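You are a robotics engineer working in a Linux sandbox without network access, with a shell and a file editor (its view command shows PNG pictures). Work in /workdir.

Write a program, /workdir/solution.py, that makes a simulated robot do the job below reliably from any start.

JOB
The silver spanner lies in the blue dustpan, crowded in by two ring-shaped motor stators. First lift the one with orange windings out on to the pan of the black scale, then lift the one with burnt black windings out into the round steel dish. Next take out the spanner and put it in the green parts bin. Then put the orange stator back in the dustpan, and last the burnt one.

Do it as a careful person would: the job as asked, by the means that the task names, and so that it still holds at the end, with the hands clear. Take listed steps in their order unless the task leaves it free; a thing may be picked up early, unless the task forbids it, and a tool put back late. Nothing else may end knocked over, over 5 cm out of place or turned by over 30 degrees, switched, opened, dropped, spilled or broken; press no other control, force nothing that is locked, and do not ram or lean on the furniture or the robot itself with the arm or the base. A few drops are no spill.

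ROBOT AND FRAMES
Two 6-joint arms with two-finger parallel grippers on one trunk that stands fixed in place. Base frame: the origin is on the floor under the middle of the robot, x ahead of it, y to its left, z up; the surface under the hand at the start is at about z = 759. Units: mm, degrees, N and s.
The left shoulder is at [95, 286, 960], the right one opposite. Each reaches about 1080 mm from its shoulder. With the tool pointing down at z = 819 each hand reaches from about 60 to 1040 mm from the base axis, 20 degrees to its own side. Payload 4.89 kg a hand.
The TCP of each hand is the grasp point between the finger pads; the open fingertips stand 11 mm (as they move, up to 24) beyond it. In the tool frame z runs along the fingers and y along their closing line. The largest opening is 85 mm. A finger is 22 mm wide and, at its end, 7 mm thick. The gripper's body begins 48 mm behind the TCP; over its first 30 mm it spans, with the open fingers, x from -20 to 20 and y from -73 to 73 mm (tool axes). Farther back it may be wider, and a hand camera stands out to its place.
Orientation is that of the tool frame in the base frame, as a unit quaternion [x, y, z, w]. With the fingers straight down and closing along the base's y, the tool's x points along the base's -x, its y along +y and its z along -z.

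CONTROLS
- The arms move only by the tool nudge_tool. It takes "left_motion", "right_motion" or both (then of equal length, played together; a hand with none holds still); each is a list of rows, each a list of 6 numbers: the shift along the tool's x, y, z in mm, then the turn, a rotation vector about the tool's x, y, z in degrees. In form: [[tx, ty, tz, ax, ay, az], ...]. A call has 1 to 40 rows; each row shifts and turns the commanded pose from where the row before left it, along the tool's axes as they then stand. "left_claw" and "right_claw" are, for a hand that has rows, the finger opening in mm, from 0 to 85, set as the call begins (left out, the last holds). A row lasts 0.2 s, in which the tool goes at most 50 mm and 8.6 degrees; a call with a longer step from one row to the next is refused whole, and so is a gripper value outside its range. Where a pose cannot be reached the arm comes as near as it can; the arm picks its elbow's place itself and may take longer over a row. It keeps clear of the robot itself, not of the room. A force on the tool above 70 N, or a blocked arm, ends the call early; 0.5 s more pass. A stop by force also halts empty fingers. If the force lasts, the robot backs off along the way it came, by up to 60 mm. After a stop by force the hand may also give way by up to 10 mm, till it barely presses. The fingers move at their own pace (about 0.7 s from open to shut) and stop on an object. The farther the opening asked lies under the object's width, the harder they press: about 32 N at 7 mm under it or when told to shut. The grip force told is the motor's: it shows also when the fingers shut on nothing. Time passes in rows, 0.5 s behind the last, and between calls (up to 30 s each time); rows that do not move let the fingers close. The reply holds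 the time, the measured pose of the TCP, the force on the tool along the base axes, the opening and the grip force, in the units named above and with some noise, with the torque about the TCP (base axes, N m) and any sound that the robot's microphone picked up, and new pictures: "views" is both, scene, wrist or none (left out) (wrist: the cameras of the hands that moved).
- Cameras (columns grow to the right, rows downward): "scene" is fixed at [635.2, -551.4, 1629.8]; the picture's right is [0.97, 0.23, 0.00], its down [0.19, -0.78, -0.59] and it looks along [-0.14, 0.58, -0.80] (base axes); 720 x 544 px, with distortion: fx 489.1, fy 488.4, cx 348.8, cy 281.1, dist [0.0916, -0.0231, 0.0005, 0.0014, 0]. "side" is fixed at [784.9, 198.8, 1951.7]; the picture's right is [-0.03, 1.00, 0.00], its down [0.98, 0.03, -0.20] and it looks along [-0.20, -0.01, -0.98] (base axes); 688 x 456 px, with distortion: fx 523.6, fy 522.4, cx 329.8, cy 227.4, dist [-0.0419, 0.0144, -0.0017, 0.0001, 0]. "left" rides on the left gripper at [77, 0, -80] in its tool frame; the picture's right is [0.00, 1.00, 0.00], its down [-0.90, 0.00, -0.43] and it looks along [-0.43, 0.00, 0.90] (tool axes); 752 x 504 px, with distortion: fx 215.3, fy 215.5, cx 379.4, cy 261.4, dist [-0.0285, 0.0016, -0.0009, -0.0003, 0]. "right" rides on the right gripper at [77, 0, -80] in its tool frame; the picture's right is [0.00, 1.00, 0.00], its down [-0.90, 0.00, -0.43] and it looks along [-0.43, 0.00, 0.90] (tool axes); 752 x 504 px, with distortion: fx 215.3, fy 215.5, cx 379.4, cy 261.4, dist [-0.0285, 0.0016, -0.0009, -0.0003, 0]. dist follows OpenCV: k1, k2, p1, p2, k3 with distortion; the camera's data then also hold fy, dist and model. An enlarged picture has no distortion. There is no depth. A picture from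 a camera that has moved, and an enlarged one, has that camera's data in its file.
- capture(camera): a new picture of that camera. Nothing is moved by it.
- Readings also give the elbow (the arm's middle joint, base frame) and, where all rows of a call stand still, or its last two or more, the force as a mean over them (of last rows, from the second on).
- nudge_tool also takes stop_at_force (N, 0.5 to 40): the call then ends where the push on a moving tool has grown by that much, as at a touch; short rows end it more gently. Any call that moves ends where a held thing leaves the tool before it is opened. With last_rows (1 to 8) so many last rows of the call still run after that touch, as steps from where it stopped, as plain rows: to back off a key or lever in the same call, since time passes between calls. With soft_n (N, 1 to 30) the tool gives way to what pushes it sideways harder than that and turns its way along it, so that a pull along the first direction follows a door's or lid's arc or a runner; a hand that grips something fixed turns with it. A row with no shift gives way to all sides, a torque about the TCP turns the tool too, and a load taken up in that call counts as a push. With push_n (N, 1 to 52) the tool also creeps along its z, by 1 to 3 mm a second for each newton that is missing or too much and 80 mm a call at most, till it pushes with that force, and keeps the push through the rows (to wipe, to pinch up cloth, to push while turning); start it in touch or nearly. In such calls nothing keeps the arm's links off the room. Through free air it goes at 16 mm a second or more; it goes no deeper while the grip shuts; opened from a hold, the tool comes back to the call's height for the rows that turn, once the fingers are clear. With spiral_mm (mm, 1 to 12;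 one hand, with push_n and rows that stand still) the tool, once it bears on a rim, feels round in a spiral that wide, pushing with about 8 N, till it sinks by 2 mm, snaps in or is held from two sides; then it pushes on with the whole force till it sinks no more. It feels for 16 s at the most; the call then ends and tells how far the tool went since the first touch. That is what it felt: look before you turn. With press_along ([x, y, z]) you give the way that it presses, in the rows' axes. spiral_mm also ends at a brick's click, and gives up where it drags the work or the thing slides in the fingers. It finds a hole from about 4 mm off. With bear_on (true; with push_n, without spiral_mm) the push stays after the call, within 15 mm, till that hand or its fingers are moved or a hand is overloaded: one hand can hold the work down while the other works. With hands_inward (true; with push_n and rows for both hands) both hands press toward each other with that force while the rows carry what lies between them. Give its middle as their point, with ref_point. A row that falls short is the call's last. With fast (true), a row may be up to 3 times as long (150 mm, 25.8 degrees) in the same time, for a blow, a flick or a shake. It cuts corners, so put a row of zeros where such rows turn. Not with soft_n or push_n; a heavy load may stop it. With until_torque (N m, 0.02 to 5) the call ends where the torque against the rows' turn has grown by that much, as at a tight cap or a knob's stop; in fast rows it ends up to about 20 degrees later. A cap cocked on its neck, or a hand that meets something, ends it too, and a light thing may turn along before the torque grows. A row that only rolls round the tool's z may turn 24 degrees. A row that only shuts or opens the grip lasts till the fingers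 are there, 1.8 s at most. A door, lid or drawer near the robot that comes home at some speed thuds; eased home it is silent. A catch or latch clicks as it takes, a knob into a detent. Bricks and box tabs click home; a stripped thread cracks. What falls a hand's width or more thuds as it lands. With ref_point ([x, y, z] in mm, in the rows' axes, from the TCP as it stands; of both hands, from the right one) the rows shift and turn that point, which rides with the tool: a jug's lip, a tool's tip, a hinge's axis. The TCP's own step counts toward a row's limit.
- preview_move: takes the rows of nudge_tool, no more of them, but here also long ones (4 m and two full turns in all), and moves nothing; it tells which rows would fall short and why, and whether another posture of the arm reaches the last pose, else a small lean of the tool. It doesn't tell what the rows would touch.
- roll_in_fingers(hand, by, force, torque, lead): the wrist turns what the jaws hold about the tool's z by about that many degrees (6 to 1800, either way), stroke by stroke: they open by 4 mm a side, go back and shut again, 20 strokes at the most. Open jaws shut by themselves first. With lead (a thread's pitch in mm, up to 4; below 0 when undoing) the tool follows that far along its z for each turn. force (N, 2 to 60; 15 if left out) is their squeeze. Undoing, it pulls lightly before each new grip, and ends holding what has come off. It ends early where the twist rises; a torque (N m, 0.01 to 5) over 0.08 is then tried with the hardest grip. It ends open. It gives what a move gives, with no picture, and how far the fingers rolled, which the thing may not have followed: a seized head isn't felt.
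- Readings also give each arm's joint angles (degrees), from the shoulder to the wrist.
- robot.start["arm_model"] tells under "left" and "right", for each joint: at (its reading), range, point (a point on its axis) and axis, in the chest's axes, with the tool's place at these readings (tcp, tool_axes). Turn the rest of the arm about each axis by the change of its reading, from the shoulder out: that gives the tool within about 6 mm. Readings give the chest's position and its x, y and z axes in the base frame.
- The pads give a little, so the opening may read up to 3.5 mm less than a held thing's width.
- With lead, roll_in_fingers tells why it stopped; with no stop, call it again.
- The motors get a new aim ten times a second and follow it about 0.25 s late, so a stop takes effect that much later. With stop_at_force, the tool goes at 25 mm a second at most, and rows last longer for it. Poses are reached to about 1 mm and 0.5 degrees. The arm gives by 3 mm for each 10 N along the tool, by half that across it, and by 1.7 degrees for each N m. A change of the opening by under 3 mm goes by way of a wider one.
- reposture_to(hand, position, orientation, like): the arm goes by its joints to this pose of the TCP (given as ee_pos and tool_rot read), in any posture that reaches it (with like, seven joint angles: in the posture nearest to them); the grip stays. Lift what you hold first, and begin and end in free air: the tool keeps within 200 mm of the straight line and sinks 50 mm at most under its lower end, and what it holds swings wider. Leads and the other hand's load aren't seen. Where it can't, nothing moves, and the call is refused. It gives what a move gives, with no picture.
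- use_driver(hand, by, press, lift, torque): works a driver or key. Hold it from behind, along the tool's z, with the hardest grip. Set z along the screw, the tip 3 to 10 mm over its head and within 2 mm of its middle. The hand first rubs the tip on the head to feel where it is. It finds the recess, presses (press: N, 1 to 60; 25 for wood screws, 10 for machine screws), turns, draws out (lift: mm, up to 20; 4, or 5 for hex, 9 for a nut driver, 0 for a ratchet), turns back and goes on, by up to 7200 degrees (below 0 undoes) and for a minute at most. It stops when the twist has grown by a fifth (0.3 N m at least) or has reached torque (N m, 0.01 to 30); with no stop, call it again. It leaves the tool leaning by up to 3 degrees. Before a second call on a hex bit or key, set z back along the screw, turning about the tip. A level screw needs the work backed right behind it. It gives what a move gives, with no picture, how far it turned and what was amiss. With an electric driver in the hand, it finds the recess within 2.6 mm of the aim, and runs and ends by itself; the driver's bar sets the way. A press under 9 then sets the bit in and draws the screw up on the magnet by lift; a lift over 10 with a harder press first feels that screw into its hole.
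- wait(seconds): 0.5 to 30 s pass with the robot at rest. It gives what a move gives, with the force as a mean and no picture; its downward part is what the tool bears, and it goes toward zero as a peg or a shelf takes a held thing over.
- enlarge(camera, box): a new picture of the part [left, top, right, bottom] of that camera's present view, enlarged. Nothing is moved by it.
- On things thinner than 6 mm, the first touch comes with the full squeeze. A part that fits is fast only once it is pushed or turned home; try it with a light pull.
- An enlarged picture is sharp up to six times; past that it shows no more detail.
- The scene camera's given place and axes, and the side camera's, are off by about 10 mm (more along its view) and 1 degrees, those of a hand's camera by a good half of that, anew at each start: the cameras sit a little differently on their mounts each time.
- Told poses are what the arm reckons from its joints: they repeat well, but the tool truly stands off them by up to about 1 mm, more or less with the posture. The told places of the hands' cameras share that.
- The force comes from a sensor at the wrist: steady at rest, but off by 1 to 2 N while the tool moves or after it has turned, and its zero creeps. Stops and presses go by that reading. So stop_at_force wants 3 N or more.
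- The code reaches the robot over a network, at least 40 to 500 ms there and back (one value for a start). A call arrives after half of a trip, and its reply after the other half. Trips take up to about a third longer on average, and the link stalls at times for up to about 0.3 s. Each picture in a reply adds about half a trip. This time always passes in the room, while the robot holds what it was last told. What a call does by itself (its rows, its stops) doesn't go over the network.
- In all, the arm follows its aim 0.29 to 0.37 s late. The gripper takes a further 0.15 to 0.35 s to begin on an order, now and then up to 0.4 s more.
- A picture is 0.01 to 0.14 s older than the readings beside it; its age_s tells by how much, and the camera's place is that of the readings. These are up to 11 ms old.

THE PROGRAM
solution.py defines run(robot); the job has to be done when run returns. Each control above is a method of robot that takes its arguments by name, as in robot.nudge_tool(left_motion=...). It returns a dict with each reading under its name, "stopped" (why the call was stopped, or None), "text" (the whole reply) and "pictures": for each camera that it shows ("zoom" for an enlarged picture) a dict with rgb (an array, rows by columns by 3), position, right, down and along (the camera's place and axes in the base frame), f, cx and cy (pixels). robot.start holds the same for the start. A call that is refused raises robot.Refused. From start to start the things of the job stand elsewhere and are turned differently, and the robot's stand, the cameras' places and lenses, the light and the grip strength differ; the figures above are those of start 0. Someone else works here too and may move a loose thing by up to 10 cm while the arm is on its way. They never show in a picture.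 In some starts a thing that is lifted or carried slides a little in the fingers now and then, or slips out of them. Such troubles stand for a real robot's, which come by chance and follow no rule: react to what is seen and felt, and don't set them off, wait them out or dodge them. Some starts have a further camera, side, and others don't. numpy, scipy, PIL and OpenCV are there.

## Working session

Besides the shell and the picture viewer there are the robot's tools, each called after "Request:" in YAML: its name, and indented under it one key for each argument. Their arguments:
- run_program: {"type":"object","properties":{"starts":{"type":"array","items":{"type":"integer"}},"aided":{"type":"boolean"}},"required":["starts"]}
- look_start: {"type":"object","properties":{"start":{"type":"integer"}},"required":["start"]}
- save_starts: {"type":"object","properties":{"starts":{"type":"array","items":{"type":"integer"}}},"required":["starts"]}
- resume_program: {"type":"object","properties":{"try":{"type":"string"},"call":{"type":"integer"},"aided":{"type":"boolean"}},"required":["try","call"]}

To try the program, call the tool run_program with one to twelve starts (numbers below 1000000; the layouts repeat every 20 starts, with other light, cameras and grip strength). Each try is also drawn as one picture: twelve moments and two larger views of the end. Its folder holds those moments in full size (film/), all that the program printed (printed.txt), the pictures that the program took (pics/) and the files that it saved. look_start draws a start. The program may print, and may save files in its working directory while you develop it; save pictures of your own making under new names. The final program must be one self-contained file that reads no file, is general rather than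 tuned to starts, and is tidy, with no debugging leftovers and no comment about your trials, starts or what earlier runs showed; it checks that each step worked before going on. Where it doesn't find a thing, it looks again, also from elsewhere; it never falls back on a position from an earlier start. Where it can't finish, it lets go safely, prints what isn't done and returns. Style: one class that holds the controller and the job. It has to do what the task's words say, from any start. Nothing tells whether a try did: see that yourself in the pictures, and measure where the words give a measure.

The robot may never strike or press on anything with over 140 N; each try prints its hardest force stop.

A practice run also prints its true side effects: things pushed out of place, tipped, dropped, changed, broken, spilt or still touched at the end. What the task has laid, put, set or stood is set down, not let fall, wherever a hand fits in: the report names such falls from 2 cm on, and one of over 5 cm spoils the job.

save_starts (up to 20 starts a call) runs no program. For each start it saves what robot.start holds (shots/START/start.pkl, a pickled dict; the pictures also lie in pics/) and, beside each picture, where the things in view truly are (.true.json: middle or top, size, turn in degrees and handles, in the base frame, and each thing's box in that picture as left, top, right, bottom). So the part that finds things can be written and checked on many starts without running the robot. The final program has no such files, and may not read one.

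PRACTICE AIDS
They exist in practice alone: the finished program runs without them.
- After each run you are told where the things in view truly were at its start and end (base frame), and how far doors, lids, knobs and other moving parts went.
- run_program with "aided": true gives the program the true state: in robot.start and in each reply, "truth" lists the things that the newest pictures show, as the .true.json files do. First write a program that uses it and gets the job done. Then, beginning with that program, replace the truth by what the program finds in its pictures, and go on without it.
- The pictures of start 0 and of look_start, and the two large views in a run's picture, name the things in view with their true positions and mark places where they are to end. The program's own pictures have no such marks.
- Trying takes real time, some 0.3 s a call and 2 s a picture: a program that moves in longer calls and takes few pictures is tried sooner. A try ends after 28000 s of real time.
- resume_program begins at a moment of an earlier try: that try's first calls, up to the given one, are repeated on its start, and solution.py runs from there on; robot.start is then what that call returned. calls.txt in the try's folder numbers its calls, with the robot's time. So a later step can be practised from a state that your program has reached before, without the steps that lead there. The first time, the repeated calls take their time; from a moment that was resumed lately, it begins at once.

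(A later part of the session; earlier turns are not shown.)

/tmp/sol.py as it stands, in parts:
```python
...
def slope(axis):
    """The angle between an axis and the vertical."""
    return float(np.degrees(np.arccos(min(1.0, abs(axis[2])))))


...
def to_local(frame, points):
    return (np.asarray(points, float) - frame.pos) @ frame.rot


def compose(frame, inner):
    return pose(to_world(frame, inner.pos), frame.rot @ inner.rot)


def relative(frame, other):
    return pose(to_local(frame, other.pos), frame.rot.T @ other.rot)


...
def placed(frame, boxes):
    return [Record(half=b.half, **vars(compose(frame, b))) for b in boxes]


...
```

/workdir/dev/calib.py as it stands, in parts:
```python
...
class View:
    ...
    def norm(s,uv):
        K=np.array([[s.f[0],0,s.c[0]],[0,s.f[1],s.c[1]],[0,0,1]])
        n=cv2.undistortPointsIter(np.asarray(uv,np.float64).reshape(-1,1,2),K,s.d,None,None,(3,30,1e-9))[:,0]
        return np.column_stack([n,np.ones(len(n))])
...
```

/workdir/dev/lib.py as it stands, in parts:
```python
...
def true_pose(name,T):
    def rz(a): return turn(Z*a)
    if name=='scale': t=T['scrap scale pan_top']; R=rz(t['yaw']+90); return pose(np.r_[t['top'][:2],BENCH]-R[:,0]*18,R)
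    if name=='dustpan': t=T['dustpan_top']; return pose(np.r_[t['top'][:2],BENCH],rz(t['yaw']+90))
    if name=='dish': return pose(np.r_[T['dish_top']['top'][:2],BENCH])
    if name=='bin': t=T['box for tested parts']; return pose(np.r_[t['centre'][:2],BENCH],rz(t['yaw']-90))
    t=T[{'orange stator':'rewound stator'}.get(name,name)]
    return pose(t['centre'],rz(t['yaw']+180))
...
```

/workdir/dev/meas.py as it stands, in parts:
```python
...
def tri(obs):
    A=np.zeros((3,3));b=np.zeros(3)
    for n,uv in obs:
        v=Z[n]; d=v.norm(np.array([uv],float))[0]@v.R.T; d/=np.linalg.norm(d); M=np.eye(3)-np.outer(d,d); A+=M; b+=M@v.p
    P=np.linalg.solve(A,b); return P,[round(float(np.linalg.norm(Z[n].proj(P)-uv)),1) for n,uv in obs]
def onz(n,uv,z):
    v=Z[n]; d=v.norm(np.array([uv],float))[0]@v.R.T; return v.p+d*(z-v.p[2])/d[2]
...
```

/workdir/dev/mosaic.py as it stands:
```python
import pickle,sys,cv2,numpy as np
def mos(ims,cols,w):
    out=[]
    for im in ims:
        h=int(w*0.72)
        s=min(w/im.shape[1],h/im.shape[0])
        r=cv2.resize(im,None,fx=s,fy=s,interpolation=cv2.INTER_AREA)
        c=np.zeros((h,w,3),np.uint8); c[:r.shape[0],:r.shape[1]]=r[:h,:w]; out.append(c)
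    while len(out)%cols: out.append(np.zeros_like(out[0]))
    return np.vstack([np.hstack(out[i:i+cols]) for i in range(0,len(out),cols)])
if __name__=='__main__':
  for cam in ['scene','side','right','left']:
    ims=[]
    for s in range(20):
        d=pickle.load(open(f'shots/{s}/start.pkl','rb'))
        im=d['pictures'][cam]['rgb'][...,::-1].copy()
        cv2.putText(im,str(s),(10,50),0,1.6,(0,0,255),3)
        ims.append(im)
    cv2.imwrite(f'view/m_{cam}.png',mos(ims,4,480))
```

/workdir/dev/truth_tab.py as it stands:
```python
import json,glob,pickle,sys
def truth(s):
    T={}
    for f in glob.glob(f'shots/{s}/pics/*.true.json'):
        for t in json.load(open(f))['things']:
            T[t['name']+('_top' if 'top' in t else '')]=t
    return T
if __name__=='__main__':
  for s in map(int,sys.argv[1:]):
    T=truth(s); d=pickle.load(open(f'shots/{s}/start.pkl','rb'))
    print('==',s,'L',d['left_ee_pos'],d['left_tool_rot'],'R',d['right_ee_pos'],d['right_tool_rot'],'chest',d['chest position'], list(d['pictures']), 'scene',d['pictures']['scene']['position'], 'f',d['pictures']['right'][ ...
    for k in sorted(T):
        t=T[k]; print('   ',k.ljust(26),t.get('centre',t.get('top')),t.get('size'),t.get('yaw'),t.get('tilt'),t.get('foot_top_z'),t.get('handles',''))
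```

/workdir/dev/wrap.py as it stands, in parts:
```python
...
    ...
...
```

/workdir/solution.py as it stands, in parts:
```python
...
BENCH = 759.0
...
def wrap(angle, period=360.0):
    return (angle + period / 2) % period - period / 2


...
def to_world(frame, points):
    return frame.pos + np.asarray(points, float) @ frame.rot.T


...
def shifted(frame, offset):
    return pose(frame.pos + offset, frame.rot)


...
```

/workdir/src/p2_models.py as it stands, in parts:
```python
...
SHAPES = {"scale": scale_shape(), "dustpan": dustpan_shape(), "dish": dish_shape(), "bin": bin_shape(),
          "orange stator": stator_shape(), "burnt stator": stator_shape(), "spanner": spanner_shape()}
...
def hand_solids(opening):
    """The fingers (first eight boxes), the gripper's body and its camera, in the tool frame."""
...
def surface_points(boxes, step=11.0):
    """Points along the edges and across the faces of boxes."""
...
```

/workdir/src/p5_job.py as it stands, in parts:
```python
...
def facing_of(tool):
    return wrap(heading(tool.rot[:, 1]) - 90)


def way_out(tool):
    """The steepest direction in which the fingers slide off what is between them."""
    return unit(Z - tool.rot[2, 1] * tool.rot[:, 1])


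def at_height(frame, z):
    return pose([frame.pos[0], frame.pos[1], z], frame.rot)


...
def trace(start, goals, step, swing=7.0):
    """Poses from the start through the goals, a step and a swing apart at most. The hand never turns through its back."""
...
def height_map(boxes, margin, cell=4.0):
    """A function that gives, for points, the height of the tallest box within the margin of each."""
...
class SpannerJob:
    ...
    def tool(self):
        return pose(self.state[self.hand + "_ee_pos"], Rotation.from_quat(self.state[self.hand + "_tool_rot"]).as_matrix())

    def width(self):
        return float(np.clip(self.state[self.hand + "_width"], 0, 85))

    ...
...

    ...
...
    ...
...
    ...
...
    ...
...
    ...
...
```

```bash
        """The hand that reaches all the points more easily; the one at work stays while it is nearly as good."""
        def effort(hand):
            stretch = max(self.stretch(hand, pose([point[0], point[1], self.CRUISE], FINGERS_DOWN)) for point in points)
            return 0 if hand == self.hand and stretch < self.EASY_STRETCH - 60 else stretch
        return min(self.SIDES, key=effort)

    def way_to(self, goal):
        """Way points for the empty hand: up, along the front of the bench, and down."""
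        start = self.tool()
        first, last = (at_height(end, max(end.pos[2], self.CRUISE)) for end in (start, goal))
        lane = []
        if abs(first.pos[1] - last.pos[1]) > 160 and self.back is not None:
            lane = [shifted(end, X * min(0, self.back - 120 - end.pos[0])) for end in (first, last)]
        return [first, *lane, last, goal]

    def go_to(self, goal, opening=None):
        return self.move(self.way_to(goal), opening=opening, rest=2) and self.arrived(goal)

    def park(self):
        self.go_to(pose([400, 560 * self.SIDES[self.hand], self.CRUISE + 130], FINGERS_DOWN), opening=85)

    def use(self, hand):
        if hand != self.hand:
            if self.hand:
                self.park()
            self.hand = hand

    # ------------------------------------------------------------ seeing

    def solids(self, without=()):
        """The boxes of all things that are not in the hand."""
        return [b for name, frame in self.things.items() if name not in without and not (self.load and self.load.name == name)
                for b in placed(frame, SHAPES[name].solids)]

    def view_of(self, picture):
        cover = hand_solids(self.width())[:8]
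        if self.load:
            cover += placed(self.load.frame, SHAPES[self.load.name].solids)
        return make_view(picture, self.mounts[self.hand], placed(self.tool(), cover))

    def wide_view(self):
        return self.view_of(self.robot.capture(camera=self.hand)["pictures"][self.hand])

    def close_view(self, wide, point):
        """An enlarged picture of the surroundings of a point."""
        size = np.array(wide.rgb.shape[1::-1])
        half = np.clip(wide.focus[0] * 115 / np.linalg.norm(point - wide.pos) / size[1], 0.1, 0.3) * size
        middle = np.clip(project(wide, point), half, size - half)
        bounds = [int(value) for value in (*(middle - half), *(middle + half))]
        return self.view_of(self.robot.enlarge(camera=self.hand, box=bounds)["pictures"]["zoom"])

    def ground(self, point):
        """The height of the floor of whatever stands at a point, or of the bench."""
        floors = [b for name, frame in self.things.items() if not SHAPES[name].loose for b in placed(frame, SHAPES[name].solids[:1])]
        return max([BENCH] + [b.pos[2] + b.half[2] for b in floors if (abs(to_local(b, point)) < b.half)[:2].all()])

    def laid_flat(self, name, frame):
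        """The pose of a thing at this place and heading when it lies level on what is beneath."""
        model = SHAPES[name]
        z = self.ground(frame.pos) + model.rest if model.loose else BENCH
        return pose([frame.pos[0], frame.pos[1], z], turn(Z * heading(frame.rot[:, 0])))

    def match(self, name, guess, views, others, in_depth):
        """Fit a thing from a guess. In depth, its height and tilt are measured too. A wrong colour gives no quality."""
        model = SHAPES[name]
        found = fit(model, guess, views, others, level=not in_depth, reach=6 if model.loose else 10)
        if in_depth:
            flat = self.laid_flat(name, found)
            if name == "spanner":
                found.rot = flat.rot @ turn(-Y * np.degrees(np.arcsin(found.rot[2, 0])))
            if abs(found.pos[2] - flat.pos[2]) < 6 and slope(found.rot[:, 2]) < (4 if name == "spanner" else 6):
                found = fit(model, flat, views, others, reach=4)
        if name.endswith("stator"):
            copper = colour_share("copper", to_world(found, model.patches[0][1]), views, others)
            right_colour = (copper > 0.15) == (name == "orange stator")
        else:
            right_colour = all(colour_share(colour, to_world(found, points), views, others) > 0.4 for colour, points in model.patches)
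        sunk = found.pos[2] < BENCH + model.rest - 8
        found.quality *= (right_colour and not sunk) * min(1.0, found.share / 0.3)
        return found

    def guesses(self, name, views, area):
        """Poses worth a fit, from a search of each view for the thing lying level in the area."""
        model = SHAPES[name]
        z = BENCH + model.rest + (7 if model.loose else 0)
        for view in views:
            for guess in search(model, [view], area, z):
                drop = self.laid_flat(name, guess).pos[2] - view.pos[2]
                yield view, pose(view.pos + (guess.pos - view.pos) * drop / (z - view.pos[2]), guess.rot)

    def find(self, name, views, area, in_depth=False):
        """Find a thing in the views, first where it was last seen, then anywhere in the area, and last, in
        depth, lying askew on something. True if it was found; then its pose is brought up to date."""
        others = self.solids(without=[name])
        fits = [self.match(name, self.things[name], views, others, in_depth)] if name in self.things else []

        def best():
            return max(fits, key=lambda found: found.quality, default=Record(quality=0.0))

        if best().quality < self.GOOD and area:
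            guesses = list(self.guesses(name, views, area))
            fits += [self.match(name, guess, views, others, in_depth) for _, guess in guesses]
            if best().quality < self.GOOD and in_depth:
                tilts = [0 * X, 22 * Y, -22 * Y] + ([] if name == "spanner" else [22 * X, -22 * X])
                for (view, guess), rise, tilt in itertools.product(guesses, (15, 35, 55), tilts):
                    sight = view.pos - guess.pos
                    fits.append(self.match(name, pose(guess.pos + sight * rise / sight[2], guess.rot @ turn(tilt)), views, others, True))
        if best().quality < self.FAIR:
            return False
        self.things[name] = best()
        return True

    def refresh(self, views, spot, without=()):
        """Follow the things near a spot that ought to show in the views."""
        for name, frame in list(self.things.items()):
            model = SHAPES[name]
            if name in without or (self.load and self.load.name == name):
                continue
            if np.linalg.norm((frame.pos - spot)[:2]) < (170 if model.loose else 420):
                others = self.solids(without=[name])
                shown = [view for view in views if len(visible_edges(model, frame, view, others)) > 0.35 * len(model.edges)]
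                if shown and not self.find(name, shown, around(frame.pos, 130)):
                    self.unsure.add(name)

    def vantage(self, spot, facing, aside):
        """A pose above a spot from which the hand camera sees it well, within easy reach and clear of the back."""
        for lean in (0, 10, 20, 30):
            rot = hand_turned(facing, lean)
            tool = pose(spot + rot[:, 2] * (self.CRUISE - spot[2]) / rot[2, 2] + rot[:, 1] * aside - X * 10, rot)
            overreach = to_world(tool, surface_points(hand_solids(85), 50))[:, 0].max() - max(self.back, spot[0] + 50)
            tool = shifted(tool, -X * max(0, overreach))
            if self.stretch(self.hand, tool) < self.EASY_STRETCH:
                return tool
        return None

    def inspect(self, name, spot, facing):
        """Look at a spot from two sides and find a thing near it."""
        spot = np.array([spot[0], spot[1], BENCH + 25])
        self.use(self.nearer_hand([spot]))
        stations = [tool for tool in (self.vantage(spot, facing, aside) for aside in (-45, 45)) if tool]
        wide, close = [], []
        for station in sorted(stations, key=lambda tool: np.linalg.norm(tool.pos - self.tool().pos)):
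            if self.go_to(station, opening=85):
                wide.append(self.wide_view())
                if SHAPES[name].loose:
                    close.append(self.close_view(wide[-1], spot))
        self.refresh(wide, spot, without=[name])
        in_depth = len(close) == 2
        return (bool(close) and self.find(name, close, around(spot, 110), in_depth)
                or bool(wide) and self.find(name, wide, around(spot, 200, 260), in_depth))

    def locate(self, name):
        """Get a close look at a thing: where it was last seen, and failing that along the bench, from all sides."""
        middle = self.things["dustpan"].pos
        last = self.things[name].pos if name in self.things else middle
        bench = sorted((middle + [-20, y, 0] for y in range(-450, 751, 200)), key=lambda spot: abs(spot[1] - last[1]))
        holders = [frame.pos for other, frame in self.things.items() if SHAPES[name].loose and not SHAPES[other].loose]
        for spot, facing in [(last, 0), (last, 60), (last, -60)] + [(spot, 0) for spot in bench] + list(itertools.product(holders, (70, -70))):
            for _ in range(3):
                if not self.inspect(name, spot, facing):
                    break
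                seen = self.things[name].pos
                if np.linalg.norm((seen - spot)[:2]) < 45:
                    self.unsure.discard(name)
                    return True
                spot = seen
        print(f"The {name} is nowhere to be seen.")
        return False

    def find_dustpan(self):
        """Get a first idea of where the work is: from the pictures at the start, or else from along the bench."""
        area = (400, 1000, -550, 550)
        for camera, picture in sorted(self.robot.start["pictures"].items(), key=lambda item: item[0] not in self.SIDES):
            if self.find("dustpan", [make_view(picture)], area) and self.things["dustpan"].quality > self.GOOD:
                return True
        for y in (0, 300, -300):
            if "dustpan" not in self.things:
                self.use("right" if y <= 0 else "left")
                if self.go_to(pose([480, y, self.CRUISE + 150], FINGERS_DOWN)):
                    self.find("dustpan", [self.wide_view()], area)
        return "dustpan" in self.things

    def calibrate_camera(self):
        """Look at the dustpan from all round, to learn how the working hand's camera sits. Gives the views."""
        middle, side = self.things["dustpan"].pos, self.SIDES[self.hand]
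        views = []
        for x, y, z, facing, lean in ((-130, 240, 100, 0, 0), (-130, 130, 10, -45, 20), (-50, 60, 10, 0, -12),
                                      (-170, 0, 0, 0, 28), (-130, -70, 10, 40, 15),
                                      (-110, 60, 60, -25, 0), (-90, 150, 0, -70, 10), (-100, 0, 80, 25, 10)):
            if self.go_to(pose([middle[0] + x, middle[1] + y * side, self.CRUISE + z], hand_turned(facing * side, lean))):
                views.append(self.wide_view())
            if len(views) >= 5:
                self.mounts[self.hand], support = calibrate(views, around(middle + X * 50, 270, 450))
                if support > 120:
                    return [remounted(view, self.mounts[self.hand]) for view in views]
        print(f"The {self.hand} hand's camera could not be calibrated.")
        return []

    def survey(self):
        """Calibrate both hand cameras and find all the things."""
        if not self.find_dustpan():
            print("The dustpan is nowhere to be seen.")
            return False
        views = []
        self.use("right")
        for hand in ("left", "right"):
            self.use(hand)
            views.append(self.calibrate_camera())
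            if not views[-1]:
                return False
        middle = self.things["dustpan"].pos
        for name, model in SHAPES.items():
            area = around(middle, 160) if model.loose or name == "dustpan" else around(middle + Y * 100, 200, 750)
            self.find(name, [views[0][0], views[0][2], views[1][0], views[1][2]], area)
        outline = np.vstack([corners(b) for b in placed(self.things["dustpan"], SHAPES["dustpan"].solids)])
        self.front, self.back = outline[:, 0].min(), outline[:, 0].max()
        return all(name in self.things or self.locate(name) for name in SHAPES)

    # ------------------------------------------------------------ planning

    def lies_in(self, name, target):
        model, thing = SHAPES[target], self.things[name]
        off = to_local(self.things[target], thing.pos) - model.middle - Z * SHAPES[name].rest
        if name == "spanner":
            ends = to_local(self.things[target], to_world(thing, [X * 80, -X * 80]))
            return bool((abs(off[:2]) < model.room).all() and (abs(ends) < (125, 78, 135)).all() and off[2] < 70)
        return bool((abs(off[:2]) < model.room).all() and abs(off[2]) < 6 and slope(thing.rot[:, 2]) < 8)

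    def strain(self, tool, points):
        """The cost of a pose of the hand: for a stretched arm, a far-turned wrist and reaching out to the back."""
        stretch = self.stretch(self.hand, at_height(tool, self.CRUISE))
        if stretch > self.FULL_STRETCH or abs(facing_of(tool)) > 130:
            return np.inf
        return (0.3 * max(0, stretch - self.EASY_STRETCH) + 0.02 * abs(facing_of(tool)) + 0.1 * slope(tool.rot[:, 2])
                + 0.2 * max(0, to_world(tool, points)[:, 0].max() - self.back))

    def crowding(self, obstacles, points):
        """The cost of the points being near the obstacles; infinite where they would touch."""
        clearance = distance_to(obstacles, points)
        return np.inf if clearance < 1 else 3 * max(0, self.AMPLE - clearance)

    def grasps(self, name):
        """Ways to grip a thing as it lies, the best first: (cost, the tool's pose in the thing's frame)."""
        thing, model = self.things[name], SHAPES[name]
        obstacles = self.solids(without=[name]) + [box((0, 2000), (-2000, 2000), (0, BENCH))]
        points = surface_points(hand_solids(model.opening))
        options = []
        if name == "spanner":
            tip = fingertip(model.opening)
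            for facing, lean, along in itertools.product((0, 180), (0, 12, -12, 24, -24), (0, -12, 12, -25, 25)):
                rot = hand_turned(facing, lean)
                options.append((0.3 * abs(along), pose(X * (along - 3) - Z * model.rest - rot[:, 2] * tip, rot), 11))
        else:
            for facing, lean, rise in itertools.product((0, 90, 180, 270), (0, 10, -10, 20, -20, 35, -35), (0, 7)):
                options.append((rise + 0.05 * abs(lean), pose(Z * rise, hand_turned(facing, lean)), 0))
        rated = []
        for cost, grasp, spare in options:
            tool = compose(thing, grasp)
            cost += self.strain(tool, points)
            if cost < np.inf:
                cost += self.crowding(obstacles, to_world(tool, points) + Z * spare)
            if cost < np.inf:
                rated.append((cost, grasp))
        return sorted(rated, key=lambda option: option[0])

    def seat(self, name, target, grasp):
        """The best pose of the tool for setting the thing down in the target with this grasp: (cost, pose)."""
        frame, model, thing = self.things[target], SHAPES[target], SHAPES[name]
        obstacles = self.solids(without=[name])
        points = np.vstack([surface_points(hand_solids(thing.opening)), to_local(grasp, surface_points(thing.solids))])
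        home = self.homes[name] if target == "dustpan" else model.middle
        facing = facing_of(compose(self.things[name], grasp))
        offsets = [0 * X] + [turn(Z * angle) @ X * reach for reach in (4, 8, 16, 30, 50, 75, 100) for angle in range(0, 360, 45)]
        options = []
        for offset, yaw in itertools.product(offsets, range(0, 360, model.seat_turn)):
            spot = np.array([*(home + offset)[:2], model.middle[2] + thing.rest])
            if (abs(spot - model.middle)[:2] < model.room - 8).all():
                tool = compose(compose(frame, pose(spot, turn(Z * yaw))), grasp)
                options.append((0.4 * np.linalg.norm(offset) + 0.02 * abs(facing_of(tool) - facing) + self.strain(tool, points[::7]), tool))
        best = (np.inf, None)
        for cost, tool in sorted(options, key=lambda option: option[0]):
            if cost >= best[0]:
                break
            cost += self.crowding(obstacles, to_world(tool, points) + Z * (self.AMPLE + 2))
            if cost < best[0]:
                best = (cost, tool)
        return best

    def plan(self, name, target):
        """The best grasp with which the thing can be both picked up and set down in the target."""
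        first = self.nearer_hand([self.things[name].pos, self.things[target].pos])
        for hand in sorted(self.SIDES, key=lambda hand: hand != first):
            self.use(hand)
            plans = []
            for cost, grasp in self.grasps(name):
                if len(plans) < 3 or cost < sorted(plan[0] for plan in plans)[0] and len(plans) < 12:
                    seat_cost, seat = self.seat(name, target, grasp)
                    if seat:
                        plans.append((cost + seat_cost, grasp, seat))
            for _, grasp, seat in sorted(plans, key=lambda plan: plan[0]):
                pick = compose(self.things[name], grasp)
                if self.can_follow(self.way_to(pick) + [at_height(pick, self.CRUISE), at_height(seat, self.CRUISE), seat]):
                    return grasp
        print(f"No hand fits round the {name} as it lies and takes it to the {target}.")
        return None

    def route(self, start, goal, points):
        """Poses for carrying the points (tool frame) from the start to above the goal: low, and over few things."""
        heights = height_map(self.solids(), margin=18)
        along = goal.pos[1] - start.pos[1]
        best = (np.inf, None)
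        for lane in np.arange(self.front + 20, max(start.pos[0], goal.pos[0], self.front) + 21, 10):
            bends = [shifted(end, [lane - end.pos[0], np.sign(way) * min(abs(lane - end.pos[0]), abs(along) / 3), 0])
                     for end, way in ((start, along), (goal, -along))]
            poses = [start] + trace(start, bends + [goal], 28)
            bodies = [to_world(at_height(tool, 0), points) for tool in poses]
            levels = np.array([(heights(body) - body[:, 2]).max() + 28 for body in bodies])
            cost = (levels - BENCH).sum() + 20 * sum(max(0, body[:, 0].max() - self.back) for body in bodies)
            if cost < best[0]:
                levels = np.maximum.accumulate(np.maximum(levels, max(start.pos[2], goal.pos[2]) + 25))
                for index in range(len(levels) - 1, 0, -1):
                    levels[index - 1] = max(levels[index - 1], levels[index] - (0 if levels[index] > levels[min(index + 1, len(levels) - 1)] else 22))
                best = (cost, [at_height(tool, level) for tool, level in zip(poses, np.r_[levels[1:], levels[-1]])])
        return best[1]

    # ------------------------------------------------------------ handling

    def holding(self):
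        """Whether the load is still between the fingers. If not, it is to be looked for beneath them."""
        model = SHAPES[self.load.name]
        if 0.6 * model.width < self.width() < model.width + 9 and "left the tool" not in (self.state["stopped"] or ""):
            return True
        print(f"The {self.load.name} is not in the fingers.")
        self.let_go()
        self.state.update(self.robot.wait(seconds=1.0))
        return False

    def let_go(self):
        """Open the fingers and draw them off the load."""
        load, self.load = self.load, None
        model = SHAPES[load.name]
        self.things[load.name] = self.laid_flat(load.name, compose(self.tool(), load.frame))
        self.move([], opening=model.opening, rest=3)
        self.back_off()

    def back_off(self):
        tool = self.tool()
        clear = shifted(tool, way_out(tool) * 30)
        self.move([shifted(tool, way_out(tool) * 8), clear, at_height(clear, max(clear.pos[2], self.CRUISE))], step=30)

    def pick(self, name, grasp):
        """Take a last look from just above the thing, feel down around it and grip it."""
        model, planned = SHAPES[name], self.things[name]
        tool = compose(planned, grasp)
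        if not self.go_to(shifted(tool, way_out(tool) * self.HOVER), opening=max(model.opening, 45)):
            return False
        seen = self.find(name, [self.close_view(self.wide_view(), planned.pos)], None)
        if not seen or np.linalg.norm(self.things[name].pos - planned.pos) > 6:
            print(f"The {name} is no longer seen where it was.")
            return False
        tool = compose(self.things[name], grasp)
        up = way_out(tool)
        self.move([shifted(tool, up * 55)], opening=model.opening, rest=1)
        if name == "spanner":
            touched = not self.move([shifted(tool, -up * 9)], step=3, stop_at_force=4)
            around_it = (self.tool().pos - tool.pos) @ up < 4.5
            if touched and around_it:
                self.move([shifted(self.tool(), up * 1.0)])
        else:
            self.move([tool], step=4, stop_at_force=6)
            around_it = (self.tool().pos - tool.pos) @ up < 5
        if not around_it:
            print(f"The fingers met something on their way down to the {name}.")
            self.back_off()
            return False
        self.move([], opening=0, rest=3)
        self.load = Record(name=name, frame=relative(self.tool(), self.things[name]), origin=self.tool())
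        self.load.frame.pos[1] = 0
        return self.holding()

    def carry(self, goal):
        """Bring the load to above the goal."""
        start = self.tool()
        points = np.vstack([surface_points(hand_solids(self.width()), 20),
                            surface_points(placed(self.load.frame, SHAPES[self.load.name].solids), 20)])
        lifted = shifted(start, way_out(start) * 8)
        poses = self.route(lifted, goal, points)
        self.move([lifted] + trace(lifted, poses[:1], 20) + poses[1:], rest=2)
        return self.holding() and self.arrived(poses[-1])

    def set_down(self, goal):
        """Feel down till the load stands, and let go. False if it was lost or met something too high up."""
        light = self.load.name == "spanner"
        for force in (4, 8, 12) if light else (5, 5, 5):
            self.move([shifted(goal, -Z * 15)], step=3.6, stop_at_force=force)
            if not self.holding():
                return False
            if self.tool().pos[2] - goal.pos[2] < (10 if light else 22):
                self.let_go()
                return True
        print(f"The {self.load.name} met something on its way down.")
        return False

    def deliver(self, target):
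        """Carry the load to the target, look that this is still there, and set the load down in it."""
        name, grasp = self.load.name, relative(self.load.frame, pose(0 * X))
        goal = self.seat(name, target, grasp)[1]
        for _ in range(4):
            if not (goal and self.carry(goal)):
                break
            above = self.tool()
            if not self.find(target, [self.wide_view()], around(self.things[target].pos, 130)):
                print(f"The {target} is no longer seen where it was.")
                break
            goal = self.seat(name, target, grasp)[1]
            if goal and np.linalg.norm((goal.pos - above.pos)[:2]) < 12 and abs(facing_of(goal) - facing_of(above)) < 20:
                self.move([at_height(goal, above.pos[2])])
                if self.set_down(goal) or not self.load:
                    return
                self.move([above], step=20)
        if self.load:
            self.unsure.add(target)
            self.put_back()

    def put_back(self):
        """Set the load down again where it was picked up, or failing that on whatever is beneath it."""
        origin = self.load.origin
        if self.carry(origin) and self.set_down(origin) or not self.load:
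            return
        self.move([at_height(self.tool(), BENCH)], step=3.6, stop_at_force=6)
        self.let_go()

    def transfer(self, name, target):
        """Bring a thing into the target, and see that it lies there."""
        for attempt in range(self.ATTEMPTS + 1):
            if not ((target not in self.unsure or self.locate(target)) and self.locate(name)):
                return False
            if self.lies_in(name, target):
                return True
            self.homes.setdefault(name, to_local(self.things["dustpan"], self.things[name].pos))
            grasp = self.plan(name, target) if attempt < self.ATTEMPTS else None
            if grasp and self.pick(name, grasp):
                self.deliver(target)
        return False

    # ------------------------------------------------------------ the job

    def run(self):
        undone = list(self.STEPS)
        try:
            if self.survey():
                while undone and self.transfer(*undone[0]):
                    print("The {} lies in the {}.".format(*undone.pop(0)).replace("in the scale", "on the scale"))
                if not undone:
                    undone = [step for step in self.STEPS[2:] if not (self.lies_in(*step) or self.transfer(*step))]
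        except self.robot.Refused as refusal:
            print(f"The robot refused a call: {refusal}")
        if self.load:
            self.put_back()
        if self.hand:
            self.park()
        for name, target in undone:
            print(f"Not done: the {name} to the {target}.")


def run(robot):
    SpannerJob(robot).run()
E
cat > dev/wrap.py <<'E'


# ================= dev wrapper =================
import pickle as _pk, time as _time, traceback as _tb
_TN={'orange stator':'rewound stator','bin':'box for tested parts','scale':'scrap scale pan_top','dustpan':'dustpan_top','dish':'dish_top'}
def _true_pose(name,T):
    t=T.get(_TN.get(name,name))
    if t is None: return None
    rz=lambda a: turn(Z*a)
    if name=='scale': R=rz(t['yaw']+90); return pose(np.r_[t['top'][:2],BENCH]-R[:,0]*18,R)
    if name=='dustpan': return pose(np.r_[t['top'][:2],BENCH],rz(t['yaw']+90))
    if name=='dish': return pose(np.r_[t['top'][:2],BENCH])
    if name=='bin': return pose(np.r_[t['centre'][:2],BENCH],rz(t['yaw']-90))
    return pose(t['centre'],rz(t['yaw']+180))
class _Spy:
    def __init__(s,r):
        s.r=r; s.Refused=r.Refused; s.start=r.start; s.log=[('start',{},r.start)]; s.T={}; s.f=open('dev.txt','w'); s.t=0; s.job=None; s.hook=None; s.note(r.start)
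    def say(s,*a): print(f'[{len(s.log):3d} {s.t:6.1f}]',*a,file=s.f,flush=True)
    def note(s,o):
        s.t=o.get('time_s',s.t)
        for t in o.get('truth') or []:
            k=t['name']+('_top' if 'top' in t else ''); c=np.array(t.get('centre',t.get('top')))
            if k in s.T:
                c0=np.array(s.T[k].get('centre',s.T[k].get('top'))); held=s.job and s.job.load and _TN.get(s.job.load.name,s.job.load.name)==k
                if np.linalg.norm(c-c0)>4 and not held: s.say('EVENT moved',k,c0,'->',c,t['yaw'],t.get('tilt'))
            s.T[k]=t
    def __getattr__(s,n):
        def call(**k):
            if s.hook:
                o=s.hook(s,n,k)
                if o is not None: return o
            return s.raw(n,k)
        return call
    def raw(s,n,k):
        o=getattr(s.r,n)(**k); s.log.append((n,k,o)); s.note(o)
        h='left' if 'left_motion' in k else 'right'
        if n=='nudge_tool':
            s.say(' move',h[0],len(k[h+'_motion']),{a:b for a,b in k.items() if 'motion' not in a},o[h+'_ee_pos'],'w',o[h+'_width'],'F',o[h+'_force'],(o['stopped'] or '')[:75],*['SOUND '+str(o[x]) for x in o if 'sound' in x])
            j=s.job
            if j and j.load and o.get('truth'):
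                t=s.T[_TN.get(j.load.name,j.load.name)]; tool=pose(o[h+'_ee_pos'],Rotation.from_quat(o[h+'_tool_rot']).as_matrix())
                s.say('   inhand',np.round(to_local(tool,t['centre'])-j.load.frame.pos),'tilt',t['tilt'])
        if n=='preview_move': s.say(' preview',o['text'][:160].replace('\n',' '))
        return o
_print=print
class _Dev(SpannerJob):
    def find(s,name,views,area,in_depth=False):
        t0=_time.process_time(); s._q=[]; ok=super().find(name,views,area,in_depth); t=_true_pose(name,s.robot.T); f=s.things.get(name)
        q=sorted(s._q,key=lambda x:-x.quality); top=q[0] if q else None
        rival=next((x for x in q if np.linalg.norm(x.pos-top.pos)>12),None)
        msg=f'find {name} n{len(views)} {"deep" if in_depth else ""} {"OK" if ok else "MISS"} q {top.quality:.2f} sh {top.share:.2f} rival {rival.quality if rival else 0:.2f} tried {len(q)}' if q else 'find none'
        if t and top: msg+=f' err {np.round(top.pos-t.pos,1)} yaw {wrap(heading(top.rot[:,0])-heading(t.rot[:,0]),SHAPES[name].period or 1e-3):.1f} tilt {slope(top.rot[:,2]):.0f}'+(' BAD' if ok and np.linalg.norm(top.pos-t.pos)>6 else '')
        elif top: msg+=f' at {np.round(top.pos,1)} yaw {heading(top.rot[:,0]):.0f} tilt {slope(top.rot[:,2]):.0f}'
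        s.robot.say(msg,f'{_time.process_time()-t0:.1f}s'); return ok
    def match(s,*a):
        f=super().match(*a); s._q.append(f); return f
    def calibrate_camera(s):
        v=super().calibrate_camera(); s.robot.say('mount',s.hand,np.round(s.mounts[s.hand],2),len(v)); return v
    def plan(s,name,target):
        t0=_time.process_time(); g=super().plan(name,target)
        if g:
            p=compose(s.things[name],g); c,q=s.seat(name,target,g)
            s.robot.say('plan',name,target,s.hand,'grasp',np.round(g.pos),f'facing {facing_of(p):.0f} slope {slope(p.rot[:,2]):.0f} -> seat',np.round(q.pos),f'facing {facing_of(q):.0f} cost {c:.1f} {_time.process_time()-t0:.1f}s')
        return g
def run(robot):
    global print
    spy=_Spy(robot); job=_Dev(spy); spy.job=job
    def print(*a,**k):
        if 'file' not in k: spy.say('PRINT',*a)
        _print(*a,**k)
    if '_setup' in globals(): _setup(spy,job)
    try: job.run()
    except Exception: spy.say('CRASH',_tb.format_exc()); _print('CRASH',_tb.format_exc()[-600:])
    finally: _pk.dump(spy.log,open('log.pkl','wb'))
E
cat > dev/build.sh <<'E'
#!/bin/bash
# build.sh [final|dev] [extra file]
cd /workdir; cat src/p*.py > /tmp/sol.py
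if [ "$1" != final ]; then cat dev/wrap.py $2 >> /tmp/sol.py; fi
python -m py_compile /tmp/sol.py && cp /tmp/sol.py solution.py && wc -l solution.py
E
chmod +x dev/build.sh; dev/build.sh dev; python -m pyflakes solution.py 2>/dev/null | head
```

```text
1150 solution.py
```

```bash
cd /workdir && python - <<'E'
s=open('src/p5_job.py').read()
s=s.replace("levels[index] - (0 if levels[index] > levels[min(index + 1, len(levels) - 1)] else 22))","levels[index] - 22)")
open('src/p5_job.py','w').write(s)
s=open('dev/lib.py').read().replace('p[1-4]*','p[1-5]*')
open('dev/lib.py','w').write(s)
E
cat > dev/t_plan.py <<'E'
import sys; sys.path.insert(0,'dev')
from lib import *
class R:
    def preview_move(s,**k): return {'text':''}
for s in map(int,sys.argv[1:]):
    r=R(); r.start=pickle.load(open(f'shots/{s}/start.pkl','rb')); T=truth(s); j=SpannerJob(r); j.park=lambda:None
    j.things={n:true_pose(n,T) for n in SHAPES}; c=j.things['dustpan'].pos; j.front,j.back=c[0]-123,c[0]+123
    out=[]
    for n,t in j.STEPS:
        j.homes.setdefault(n,to_local(j.things['dustpan'],j.things[n].pos)); t0=time.time()
        g=j.plan(n,t)
        if not g: out.append('NONE'); break
        p=compose(j.things[n],g); cost,q=j.seat(n,t,g); t1=time.time()
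        j.load=Record(name=n,frame=relative(p,j.things[n]))
        pts=np.vstack([surface_points(hand_solids(SHAPES[n].width),20),surface_points(placed(j.load.frame,SHAPES[n].solids),20)])
        W=np.array([w.pos for w in j.route(p,q,pts)])
        j.things[n]=compose(q,j.load.frame); j.load=None
        off=to_local(j.things[t],j.things[n].pos)
        out.append(f"{j.hand[0]} {facing_of(p):.0f}/{slope(p.rot[:,2]):.0f}>{facing_of(q):.0f} ({off[0]:.0f},{off[1]:.0f}) c{cost:.0f} ln{W[len(W)//2,0]-c[0]:.0f} z{W[0,2]:.0f}-{W[-1,2]:.0f} {t1-t0:.1f}/{time.time()-t1:.1f}")
    print(s,' | '.join(out))
E
python dev/t_plan.py $(seq 0 19)
```

```text
0 r 0/0>0 (18,0) c0 ln47 z832-835 0.3/0.1 | l 0/0>90 (0,0) c4 ln-33 z850-881 3.1/0.0 | l -90/0>-45 (0,0) c15 ln-103 z870-936 2.6/0.0 | r 0/0>0 (50,0) c0 ln7 z828-828 0.1/0.0 | l -90/0>0 (-50,0) c2 ln-33 z881-881 0.4/0.0
1 r 0/0>0 (18,0) c0 ln47 z832-835 0.2/0.0 | l 0/0>90 (0,0) c4 ln-33 z850-881 2.7/0.0 | l -90/0>-80 (0,0) c15 ln-73 z870-936 4.5/0.1 | r 0/0>0 (50,0) c0 ln7 z828-828 0.2/0.1 | l -90/0>0 (-50,0) c2 ln-33 z881-881 0.5/0.0
2 r 0/0>0 (18,0) c0 ln47 z832-835 0.3/0.0 | l 0/0>0 (0,0) c0 ln-73 z844-865 0.4/0.0 | l -90/0>-32 (0,0) c30 ln-103 z870-936 3.2/0.1 | r 0/0>0 (50,0) c0 ln7 z828-828 0.1/0.0 | l 0/0>0 (-50,0) c0 ln-73 z859-865 0.3/0.0
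3 r 0/0>0 (18,0) c0 ln47 z832-835 0.2/0.0 | l 0/0>90 (0,0) c4 ln-33 z850-881 3.4/0.1 | l 90/0>31 (0,0) c21 ln-103 z870-935 2.8/0.1 | r 0/0>0 (50,0) c0 ln7 z828-828 0.1/0.0 | l -90/0>0 (-50,0) c2 ln-33 z881-881 0.4/0.0
4 r 0/0>0 (18,0) c0 ln47 z832-835 0.2/0.0 | l 0/0>90 (0,0) c4 ln-33 z850-881 3.4/0.0 | l 90/0>26 (0,0) c15 ln37 z870-936 3.3/0.1 | r 0/0>0 (50,0) c0 ln-23 z828-828 0.1/0.0 | l -90/0>0 (-50,0) c2 ln-33 z881-881 0.4/0.0
5 l 0/0>0 (18,0) c0 ln47 z832-835 0.2/0.0 | l 0/0>90 (0,0) c4 ln-33 z850-881 2.7/0.0 | l -90/0>-79 (0,0) c15 ln37 z870-875 3.9/0.0 | r 0/0>0 (50,0) c1 ln7 z828-828 0.1/0.0 | l -90/0>0 (-50,0) c2 ln-33 z881-881 0.4/0.0
6 l 0/0>0 (18,0) c0 ln47 z832-835 0.2/0.0 | l 0/0>0 (0,0) c0 ln-73 z844-881 0.3/0.0 | l -90/0>-26 (0,0) c15 ln-93 z870-936 2.5/0.0 | r 0/0>0 (50,0) c0 ln7 z828-828 0.1/0.0 | l 0/0>0 (-50,0) c0 ln-73 z859-881 0.3/0.0
7 l 0/10>0 (18,0) c11 ln47 z832-835 0.3/0.0 | l 0/0>0 (0,0) c0 ln-103 z851-867 0.3/0.0 | l 90/0>23 (0,0) c15 ln-53 z870-936 2.7/0.0 | r 0/20>0 (50,0) c3 ln-23 z828-828 0.3/0.0 | l 0/0>0 (-50,0) c0 ln-103 z859-867 0.3/0.0
8 l 0/10>0 (18,0) c1 ln47 z832-835 0.2/0.0 | l 0/0>90 (0,0) c4 ln-33 z850-881 2.7/0.0 | l 90/0>38 (0,0) c15 ln37 z870-936 2.5/0.1 | r 0/10>0 (50,0) c1 ln7 z828-828 0.2/0.1 | l -90/0>0 (-50,0) c2 ln-33 z881-881 0.5/0.1
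9 r 0/10>0 (18,0) c1 ln47 z832-835 0.2/0.0 | l 0/0>90 (0,0) c4 ln-33 z850-881 3.3/0.0 | l -90/0>-54 (0,0) c15 ln-103 z870-936 5.7/0.1 | r 0/10>0 (50,0) c1 ln-23 z828-828 0.2/0.0 | l -90/0>0 (-50,0) c2 ln-33 z881-881 0.4/0.0
10 r 0/0>0 (18,0) c0 ln47 z832-835 0.2/0.0 | l 0/0>90 (0,0) c4 ln-33 z850-881 3.4/0.0 | l -90/0>-22 (0,0) c15 ln37 z870-936 3.4/0.1 | r 0/0>0 (50,0) c0 ln-23 z828-828 0.2/0.0 | l -90/0>0 (-50,0) c2 ln-33 z881-881 0.5/0.0
11 r 0/0>0 (18,0) c0 ln47 z832-835 0.2/0.1 | l 0/0>90 (0,0) c4 ln-33 z850-881 2.8/0.0 | l 90/0>79 (0,0) c15 ln17 z870-936 4.8/0.0 | r 0/0>0 (50,0) c0 ln7 z828-828 0.2/0.0 | l -90/0>0 (-50,0) c2 ln-33 z881-881 0.5/0.0
12 r 0/0>0 (18,0) c0 ln47 z832-835 0.3/0.0 | l 0/0>90 (0,0) c4 ln-33 z850-881 3.0/0.1 | l -90/0>-34 (0,0) c15 ln-103 z870-936 3.0/0.0 | r 0/0>0 (50,0) c0 ln7 z828-828 0.1/0.0 | r -90/0>0 (-50,0) c2 ln-33 z881-881 0.4/0.0
13 r 0/0>0 (18,0) c0 ln47 z832-835 0.2/0.0 | l 0/0>90 (0,0) c4 ln-33 z850-881 2.8/0.1 | l 90/0>20 (0,0) c15 ln-93 z870-936 3.1/0.1 | r 0/0>0 (50,0) c0 ln-23 z828-828 0.2/0.1 | l -90/0>0 (-50,0) c2 ln-33 z881-881 0.5/0.1
14 r 0/0>0 (18,0) c0 ln47 z832-835 0.3/0.1 | r 0/0>90 (0,0) c4 ln-33 z850-881 3.5/0.1 | l -90/0>-37 (0,0) c15 ln-103 z870-936 3.6/0.0 | r 0/0>0 (50,0) c0 ln7 z828-828 0.1/0.1 | r -90/0>0 (-50,0) c2 ln-33 z881-881 0.5/0.1
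15 r 0/0>0 (18,0) c0 ln47 z832-835 0.2/0.1 | l 0/0>90 (0,0) c4 ln-33 z850-881 3.2/0.0 | l 90/0>72 (0,0) c15 ln-73 z870-874 4.2/0.0 | r 0/0>0 (50,0) c2 ln7 z828-828 0.1/0.0 | l -90/0>0 (-50,0) c2 ln-33 z881-881 0.4/0.0
16 r 0/10>0 (18,0) c1 ln47 z832-835 0.1/0.0 | l 0/0>90 (0,0) c4 ln-33 z850-881 3.1/0.0 | l -90/0>-62 (0,0) c15 ln-103 z870-936 4.6/0.0 | r 0/10>0 (50,0) c1 ln-23 z828-828 0.2/0.0 | l -90/0>0 (-50,0) c2 ln-33 z881-881 0.4/0.0
17 r 0/0>0 (18,0) c0 ln47 z832-835 0.3/0.1 | l 0/0>90 (0,0) c4 ln-33 z850-881 3.4/0.1 | l 90/0>21 (0,0) c15 ln17 z870-936 4.1/0.1 | r 0/0>0 (50,0) c0 ln7 z828-828 0.2/0.0 | l -90/0>0 (-50,0) c2 ln-33 z881-881 0.5/0.1
18 r 0/0>0 (18,0) c0 ln47 z832-835 0.2/0.0 | l 0/0>0 (0,0) c0 ln-83 z851-865 0.5/0.0 | l 90/0>41 (0,0) c15 ln37 z870-936 3.7/0.1 | r 0/0>0 (50,0) c2 ln-23 z828-828 0.1/0.0 | l 0/0>0 (-50,0) c0 ln-83 z859-865 0.4/0.0
19 r 0/0>0 (18,0) c0 ln47 z832-835 0.2/0.1 | l 0/0>90 (0,0) c4 ln-33 z850-881 3.0/0.0 | l 90/0>0 (0,0) c15 ln-33 z870-936 3.1/0.0 | r 0/0>0 (50,0) c2 ln7 z828-828 0.1/0.0 | l 90/0>0 (-50,0) c2 ln-33 z881-881 0.4/0.0
```

```bash
cd /workdir && python - <<'E'
s=open('src/p5_job.py').read()
a=s.index('    def route(self'); b=s.index('    # ------------------------------------------------------------ handling')
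s=s[:a]+'''    def route(self, start, goal):
        """Poses for carrying the load from the start to above the goal: low, and over as few things as may be."""
        heights = height_map(self.solids(), margin=18)
        load = surface_points(placed(self.load.frame, SHAPES[self.load.name].solids), 20)
        points = np.vstack([load, surface_points(hand_solids(self.width()), 20)])
        along = goal.pos[1] - start.pos[1]
        routes = []
        for lane in np.arange(self.front + 40, max(start.pos[0], goal.pos[0], self.front + 40) + 10, 10):
            bends = [shifted(end, [lane - end.pos[0], np.sign(way) * min(abs(lane - end.pos[0]), abs(along) / 3), 0])
                     for end, way in ((start, along), (goal, -along))]
            poses = [start] + trace(start, bends + [goal], 28)
            bodies = [to_world(at_height(tool, 0), points) for tool in poses]
            beneath = np.mean([heights(body[:len(load)]).max() - BENCH + 10 * max(0, body[:, 0].max() - self.back + 25) for body in bodies])
            length = np.linalg.norm(np.diff([tool.pos[:2] for tool in poses], axis=0), axis=1).sum()
            routes.append(((beneath + 20) * length, poses, bodies))
        _, poses, bodies = min(routes, key=lambda route: route[0])
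        levels = [max((heights(body) - body[:, 2]).max() + 28, start.pos[2], goal.pos[2] + 28) for body in bodies]
        levels = np.maximum.accumulate(levels[1:] + levels[-1:])
        for index in range(len(levels) - 1, 0, -1):
            levels[index - 1] = max(levels[index - 1], levels[index] - 22)
        return [at_height(tool, level) for tool, level in zip(poses, levels)]

'''+s[b:]
s=s.replace('''        points = np.vstack([surface_points(hand_solids(self.width()), 20),
                            surface_points(placed(self.load.frame, SHAPES[self.load.name].solids), 20)])
        lifted = shifted(start, way_out(start) * 8)
        poses = self.route(lifted, goal, points)
''','''        lifted = shifted(start, way_out(start) * 8)
        poses = self.route(lifted, goal)
''')
s=s.replace('''"""The best grasp with which the thing can be both picked up and set down in the target."""''','''"""The best grasp with which the thing can be both picked up and set down in the target, and its seat."""''')
s=s.replace("                    return grasp\n","                    return Record(grasp=grasp, seat=seat)\n")
s=s.replace('''    def deliver(self, target):''','''    def deliver(self, target, goal):''').replace('''        goal = self.seat(name, target, grasp)[1]
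        for _ in range(4):''','''        for _ in range(4):''')
s=s.replace('''            grasp = self.plan(name, target) if attempt < self.ATTEMPTS else None
            if grasp and self.pick(name, grasp):
                self.deliver(target)''','''            plan = self.plan(name, target) if attempt < self.ATTEMPTS else None
            if plan and self.pick(name, plan.grasp):
                self.deliver(target, plan.seat)''')
open('src/p5_job.py','w').write(s)
s=open('dev/wrap.py').read()
s=s.replace("t0=_time.process_time(); g=super().plan(name,target)\n        if g:\n","t0=_time.process_time(); P=super().plan(name,target)\n        if P:\n            g=P.grasp\n").replace("        return g\ndef run","        return P\ndef run")
open('dev/wrap.py','w').write(s)
s=open('dev/t_plan.py').read()
s=s.replace("p=compose(j.things[n],g); cost","g=g.grasp; p=compose(j.things[n],g); cost").replace("j.route(p,q,pts)","j.route(p,q)").replace("j.load=Record(name=n","j.state[j.hand+'_width']=SHAPES[n].width; j.load=Record(name=n")
open('dev/t_plan.py','w').write(s)
E
python dev/t_plan.py 0 2 4 6 7 19; dev/build.sh dev
```

```text
0 r 0/0>0 (18,0) c0 ln37 z853-853 0.3/0.1 | l 0/0>90 (0,0) c4 ln-73 z844-881 3.5/0.0 | l -90/0>-45 (0,0) c15 ln-73 z870-936 2.8/0.1 | r 0/0>0 (50,0) c0 ln7 z828-828 0.2/0.0 | l -90/0>0 (-50,0) c2 ln-73 z881-881 0.5/0.0
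2 r 0/0>0 (18,0) c0 ln37 z853-853 0.3/0.0 | l 0/0>0 (0,0) c0 ln-73 z844-865 0.5/0.0 | l -90/0>-32 (0,0) c30 ln7 z870-936 3.6/0.1 | r 0/0>0 (50,0) c0 ln7 z828-828 0.1/0.0 | l 0/0>0 (-50,0) c0 ln-73 z859-865 0.3/0.0
4 r 0/0>0 (18,0) c0 ln37 z839-839 0.3/0.1 | l 0/0>90 (0,0) c4 ln-73 z850-881 3.5/0.0 | l 90/0>26 (0,0) c15 ln7 z870-936 3.6/0.0 | r 0/0>0 (50,0) c0 ln7 z828-828 0.1/0.0 | l -90/0>0 (-50,0) c2 ln-73 z881-881 0.4/0.0
6 l 0/0>0 (18,0) c0 ln37 z853-853 0.2/0.0 | l 0/0>0 (0,0) c0 ln-73 z844-881 0.4/0.0 | l -90/0>-26 (0,0) c15 ln-83 z870-936 3.4/0.0 | r 0/0>0 (50,0) c0 ln7 z828-828 0.1/0.0 | l 0/0>0 (-50,0) c0 ln-73 z859-881 0.3/0.0
7 l 0/10>0 (18,0) c11 ln57 z835-835 0.4/0.0 | l 0/0>0 (0,0) c0 ln-73 z850-867 0.4/0.0 | l 90/0>23 (0,0) c15 ln-43 z870-936 3.7/0.0 | r 0/20>0 (50,0) c3 ln7 z828-828 0.4/0.0 | l 0/0>0 (-50,0) c0 ln-73 z859-867 0.4/0.0
19 r 0/0>0 (18,0) c0 ln37 z839-839 0.2/0.0 | l 0/0>90 (0,0) c4 ln-53 z831-881 3.4/0.0 | l 90/0>0 (0,0) c15 ln7 z870-936 3.1/0.0 | r 0/0>0 (50,0) c2 ln7 z828-828 0.1/0.0 | l 90/0>0 (-50,0) c2 ln-53 z881-881 0.3/0.0
1151 solution.py
```

Request:
run_program:
  starts: [100,107]
  aided: true

```text
start 100: the program ran to its end; ended at 429 s after 247 calls; force stops 0; side effects: none; picture: runs/007_start100/film.png
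truly, at the start (base frame, mm): rewound stator middle [702.0, 34.0, 786.0], turned -90.0 degrees; scrap scale pan top [640.0, -266.0, 777.0], turned -90.0 degrees; burnt stator middle [602.0, 34.0, 786.0], turned -90.0 degrees; dish top [652.0, 294.0, 773.0], turned -90.0 degrees; spanner middle [652.0, 24.0, 768.0], turned -90.0 degrees; box for tested parts middle [658.0, 620.0, 821.0], turned -135.0 degrees; dustpan top [652.0, 34.0, 764.0], turned -90.0 degrees; scrap scale middle [622.0, -266.0, 768.0], turned -90.0 degrees; scrap scale tare button middle [536.0, -321.0, 778.0], slid to -0.0 (shut 0.0, open 2.0); dustpan middle [652.0, 71.0, 791.0], turned -90.0 degrees; steel parts dish middle [652.0, 294.0, 780.0], turned -90.0 degrees
truly, at the end (base frame, mm): rewound stator middle [703.0, 34.0, 786.0], turned -90.0 degrees; scrap scale pan top [640.0, -266.0, 777.0], turned -90.0 degrees; burnt stator middle [607.0, 34.0, 786.0], turned 90.0 degrees; dish top [652.0, 294.0, 773.0], turned -90.0 degrees; spanner middle [661.0, 620.0, 767.0], turned -46.0 degrees; box for tested parts middle [658.0, 620.0, 821.0], turned -135.0 degrees; dustpan top [652.0, 34.0, 764.0], turned -90.0 degrees; scrap scale tare button middle [536.0, -321.0, 778.0], slid to -0.0 (shut 0.0, open 2.0)
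truly, parts that move: scrap scale tare button slides from 0 (shut) to 2 (open) mm: -0 at the start, -0 to -0 on the way, -0 at the end; left front guard clip turns from 0 (shut) to 90 (open) degrees: 90 at the start, 90 to 90 on the way, 90 at the end; meter switch turns from 0 (shut) to 90 (open) degrees: 0 at the start, 0 to 0 on the way, 0 at the end; press ram slides from 0 (shut) to 44 (open) mm: -0 at the start, -0 to -0 on the way, -0 at the end
The orange stator lies on the scale.
The burnt stator lies in the dish.
The spanner is not in the fingers.
The spanner lies in the bin.
The orange stator lies in the dustpan.
The burnt stator lies in the dustpan.

start 107: the program ran to its end; ended at 568 s after 342 calls; force stops 0; side effects: none; picture: runs/007_start107/film.png
truly, at the start (base frame, mm): rewound stator middle [802.0, 104.0, 786.0], turned -90.0 degrees; scrap scale pan top [740.0, -196.0, 777.0], turned -90.0 degrees; burnt stator middle [702.0, 104.0, 786.0], turned -90.0 degrees; dish top [774.0, 420.0, 773.0], turned -177.0 degrees; spanner middle [752.0, 94.0, 768.0], turned -90.0 degrees; box for tested parts middle [721.0, 666.0, 821.0], turned -67.0 degrees; dustpan top [752.0, 104.0, 764.0], turned -90.0 degrees; scrap scale tare button middle [636.0, -251.0, 778.0], slid to -0.0 (shut 0.0, open 2.0); scrap scale middle [722.0, -196.0, 768.0], turned -90.0 degrees; dustpan middle [752.0, 142.0, 791.0], turned -90.0 degrees
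truly, at the end (base frame, mm): rewound stator middle [805.0, 104.0, 786.0], turned -90.0 degrees; scrap scale pan top [740.0, -196.0, 777.0], turned -90.0 degrees; burnt stator middle [703.0, 108.0, 786.0], turned -92.0 degrees; dish top [774.0, 420.0, 773.0], turned -177.0 degrees; spanner middle [715.0, 664.0, 767.0], turned -157.0 degrees; box for tested parts middle [721.0, 666.0, 821.0], turned -67.0 degrees; dustpan top [752.0, 105.0, 764.0], turned -90.0 degrees
truly, parts that move: scrap scale tare button slides from 0 (shut) to 2 (open) mm: -0 at the start, -0 to -0 on the way, -0 at the end; left front guard clip turns from 0 (shut) to 90 (open) degrees: 90 at the start, 90 to 90 on the way, 90 at the end; meter switch turns from 0 (shut) to 90 (open) degrees: 0 at the start, 0 to 0 on the way, 0 at the end
The orange stator lies on the scale.
The burnt stator lies in the dish.
The spanner lies in the bin.
The orange stator lies in the dustpan.
Not done: the burnt stator to the dustpan.
```

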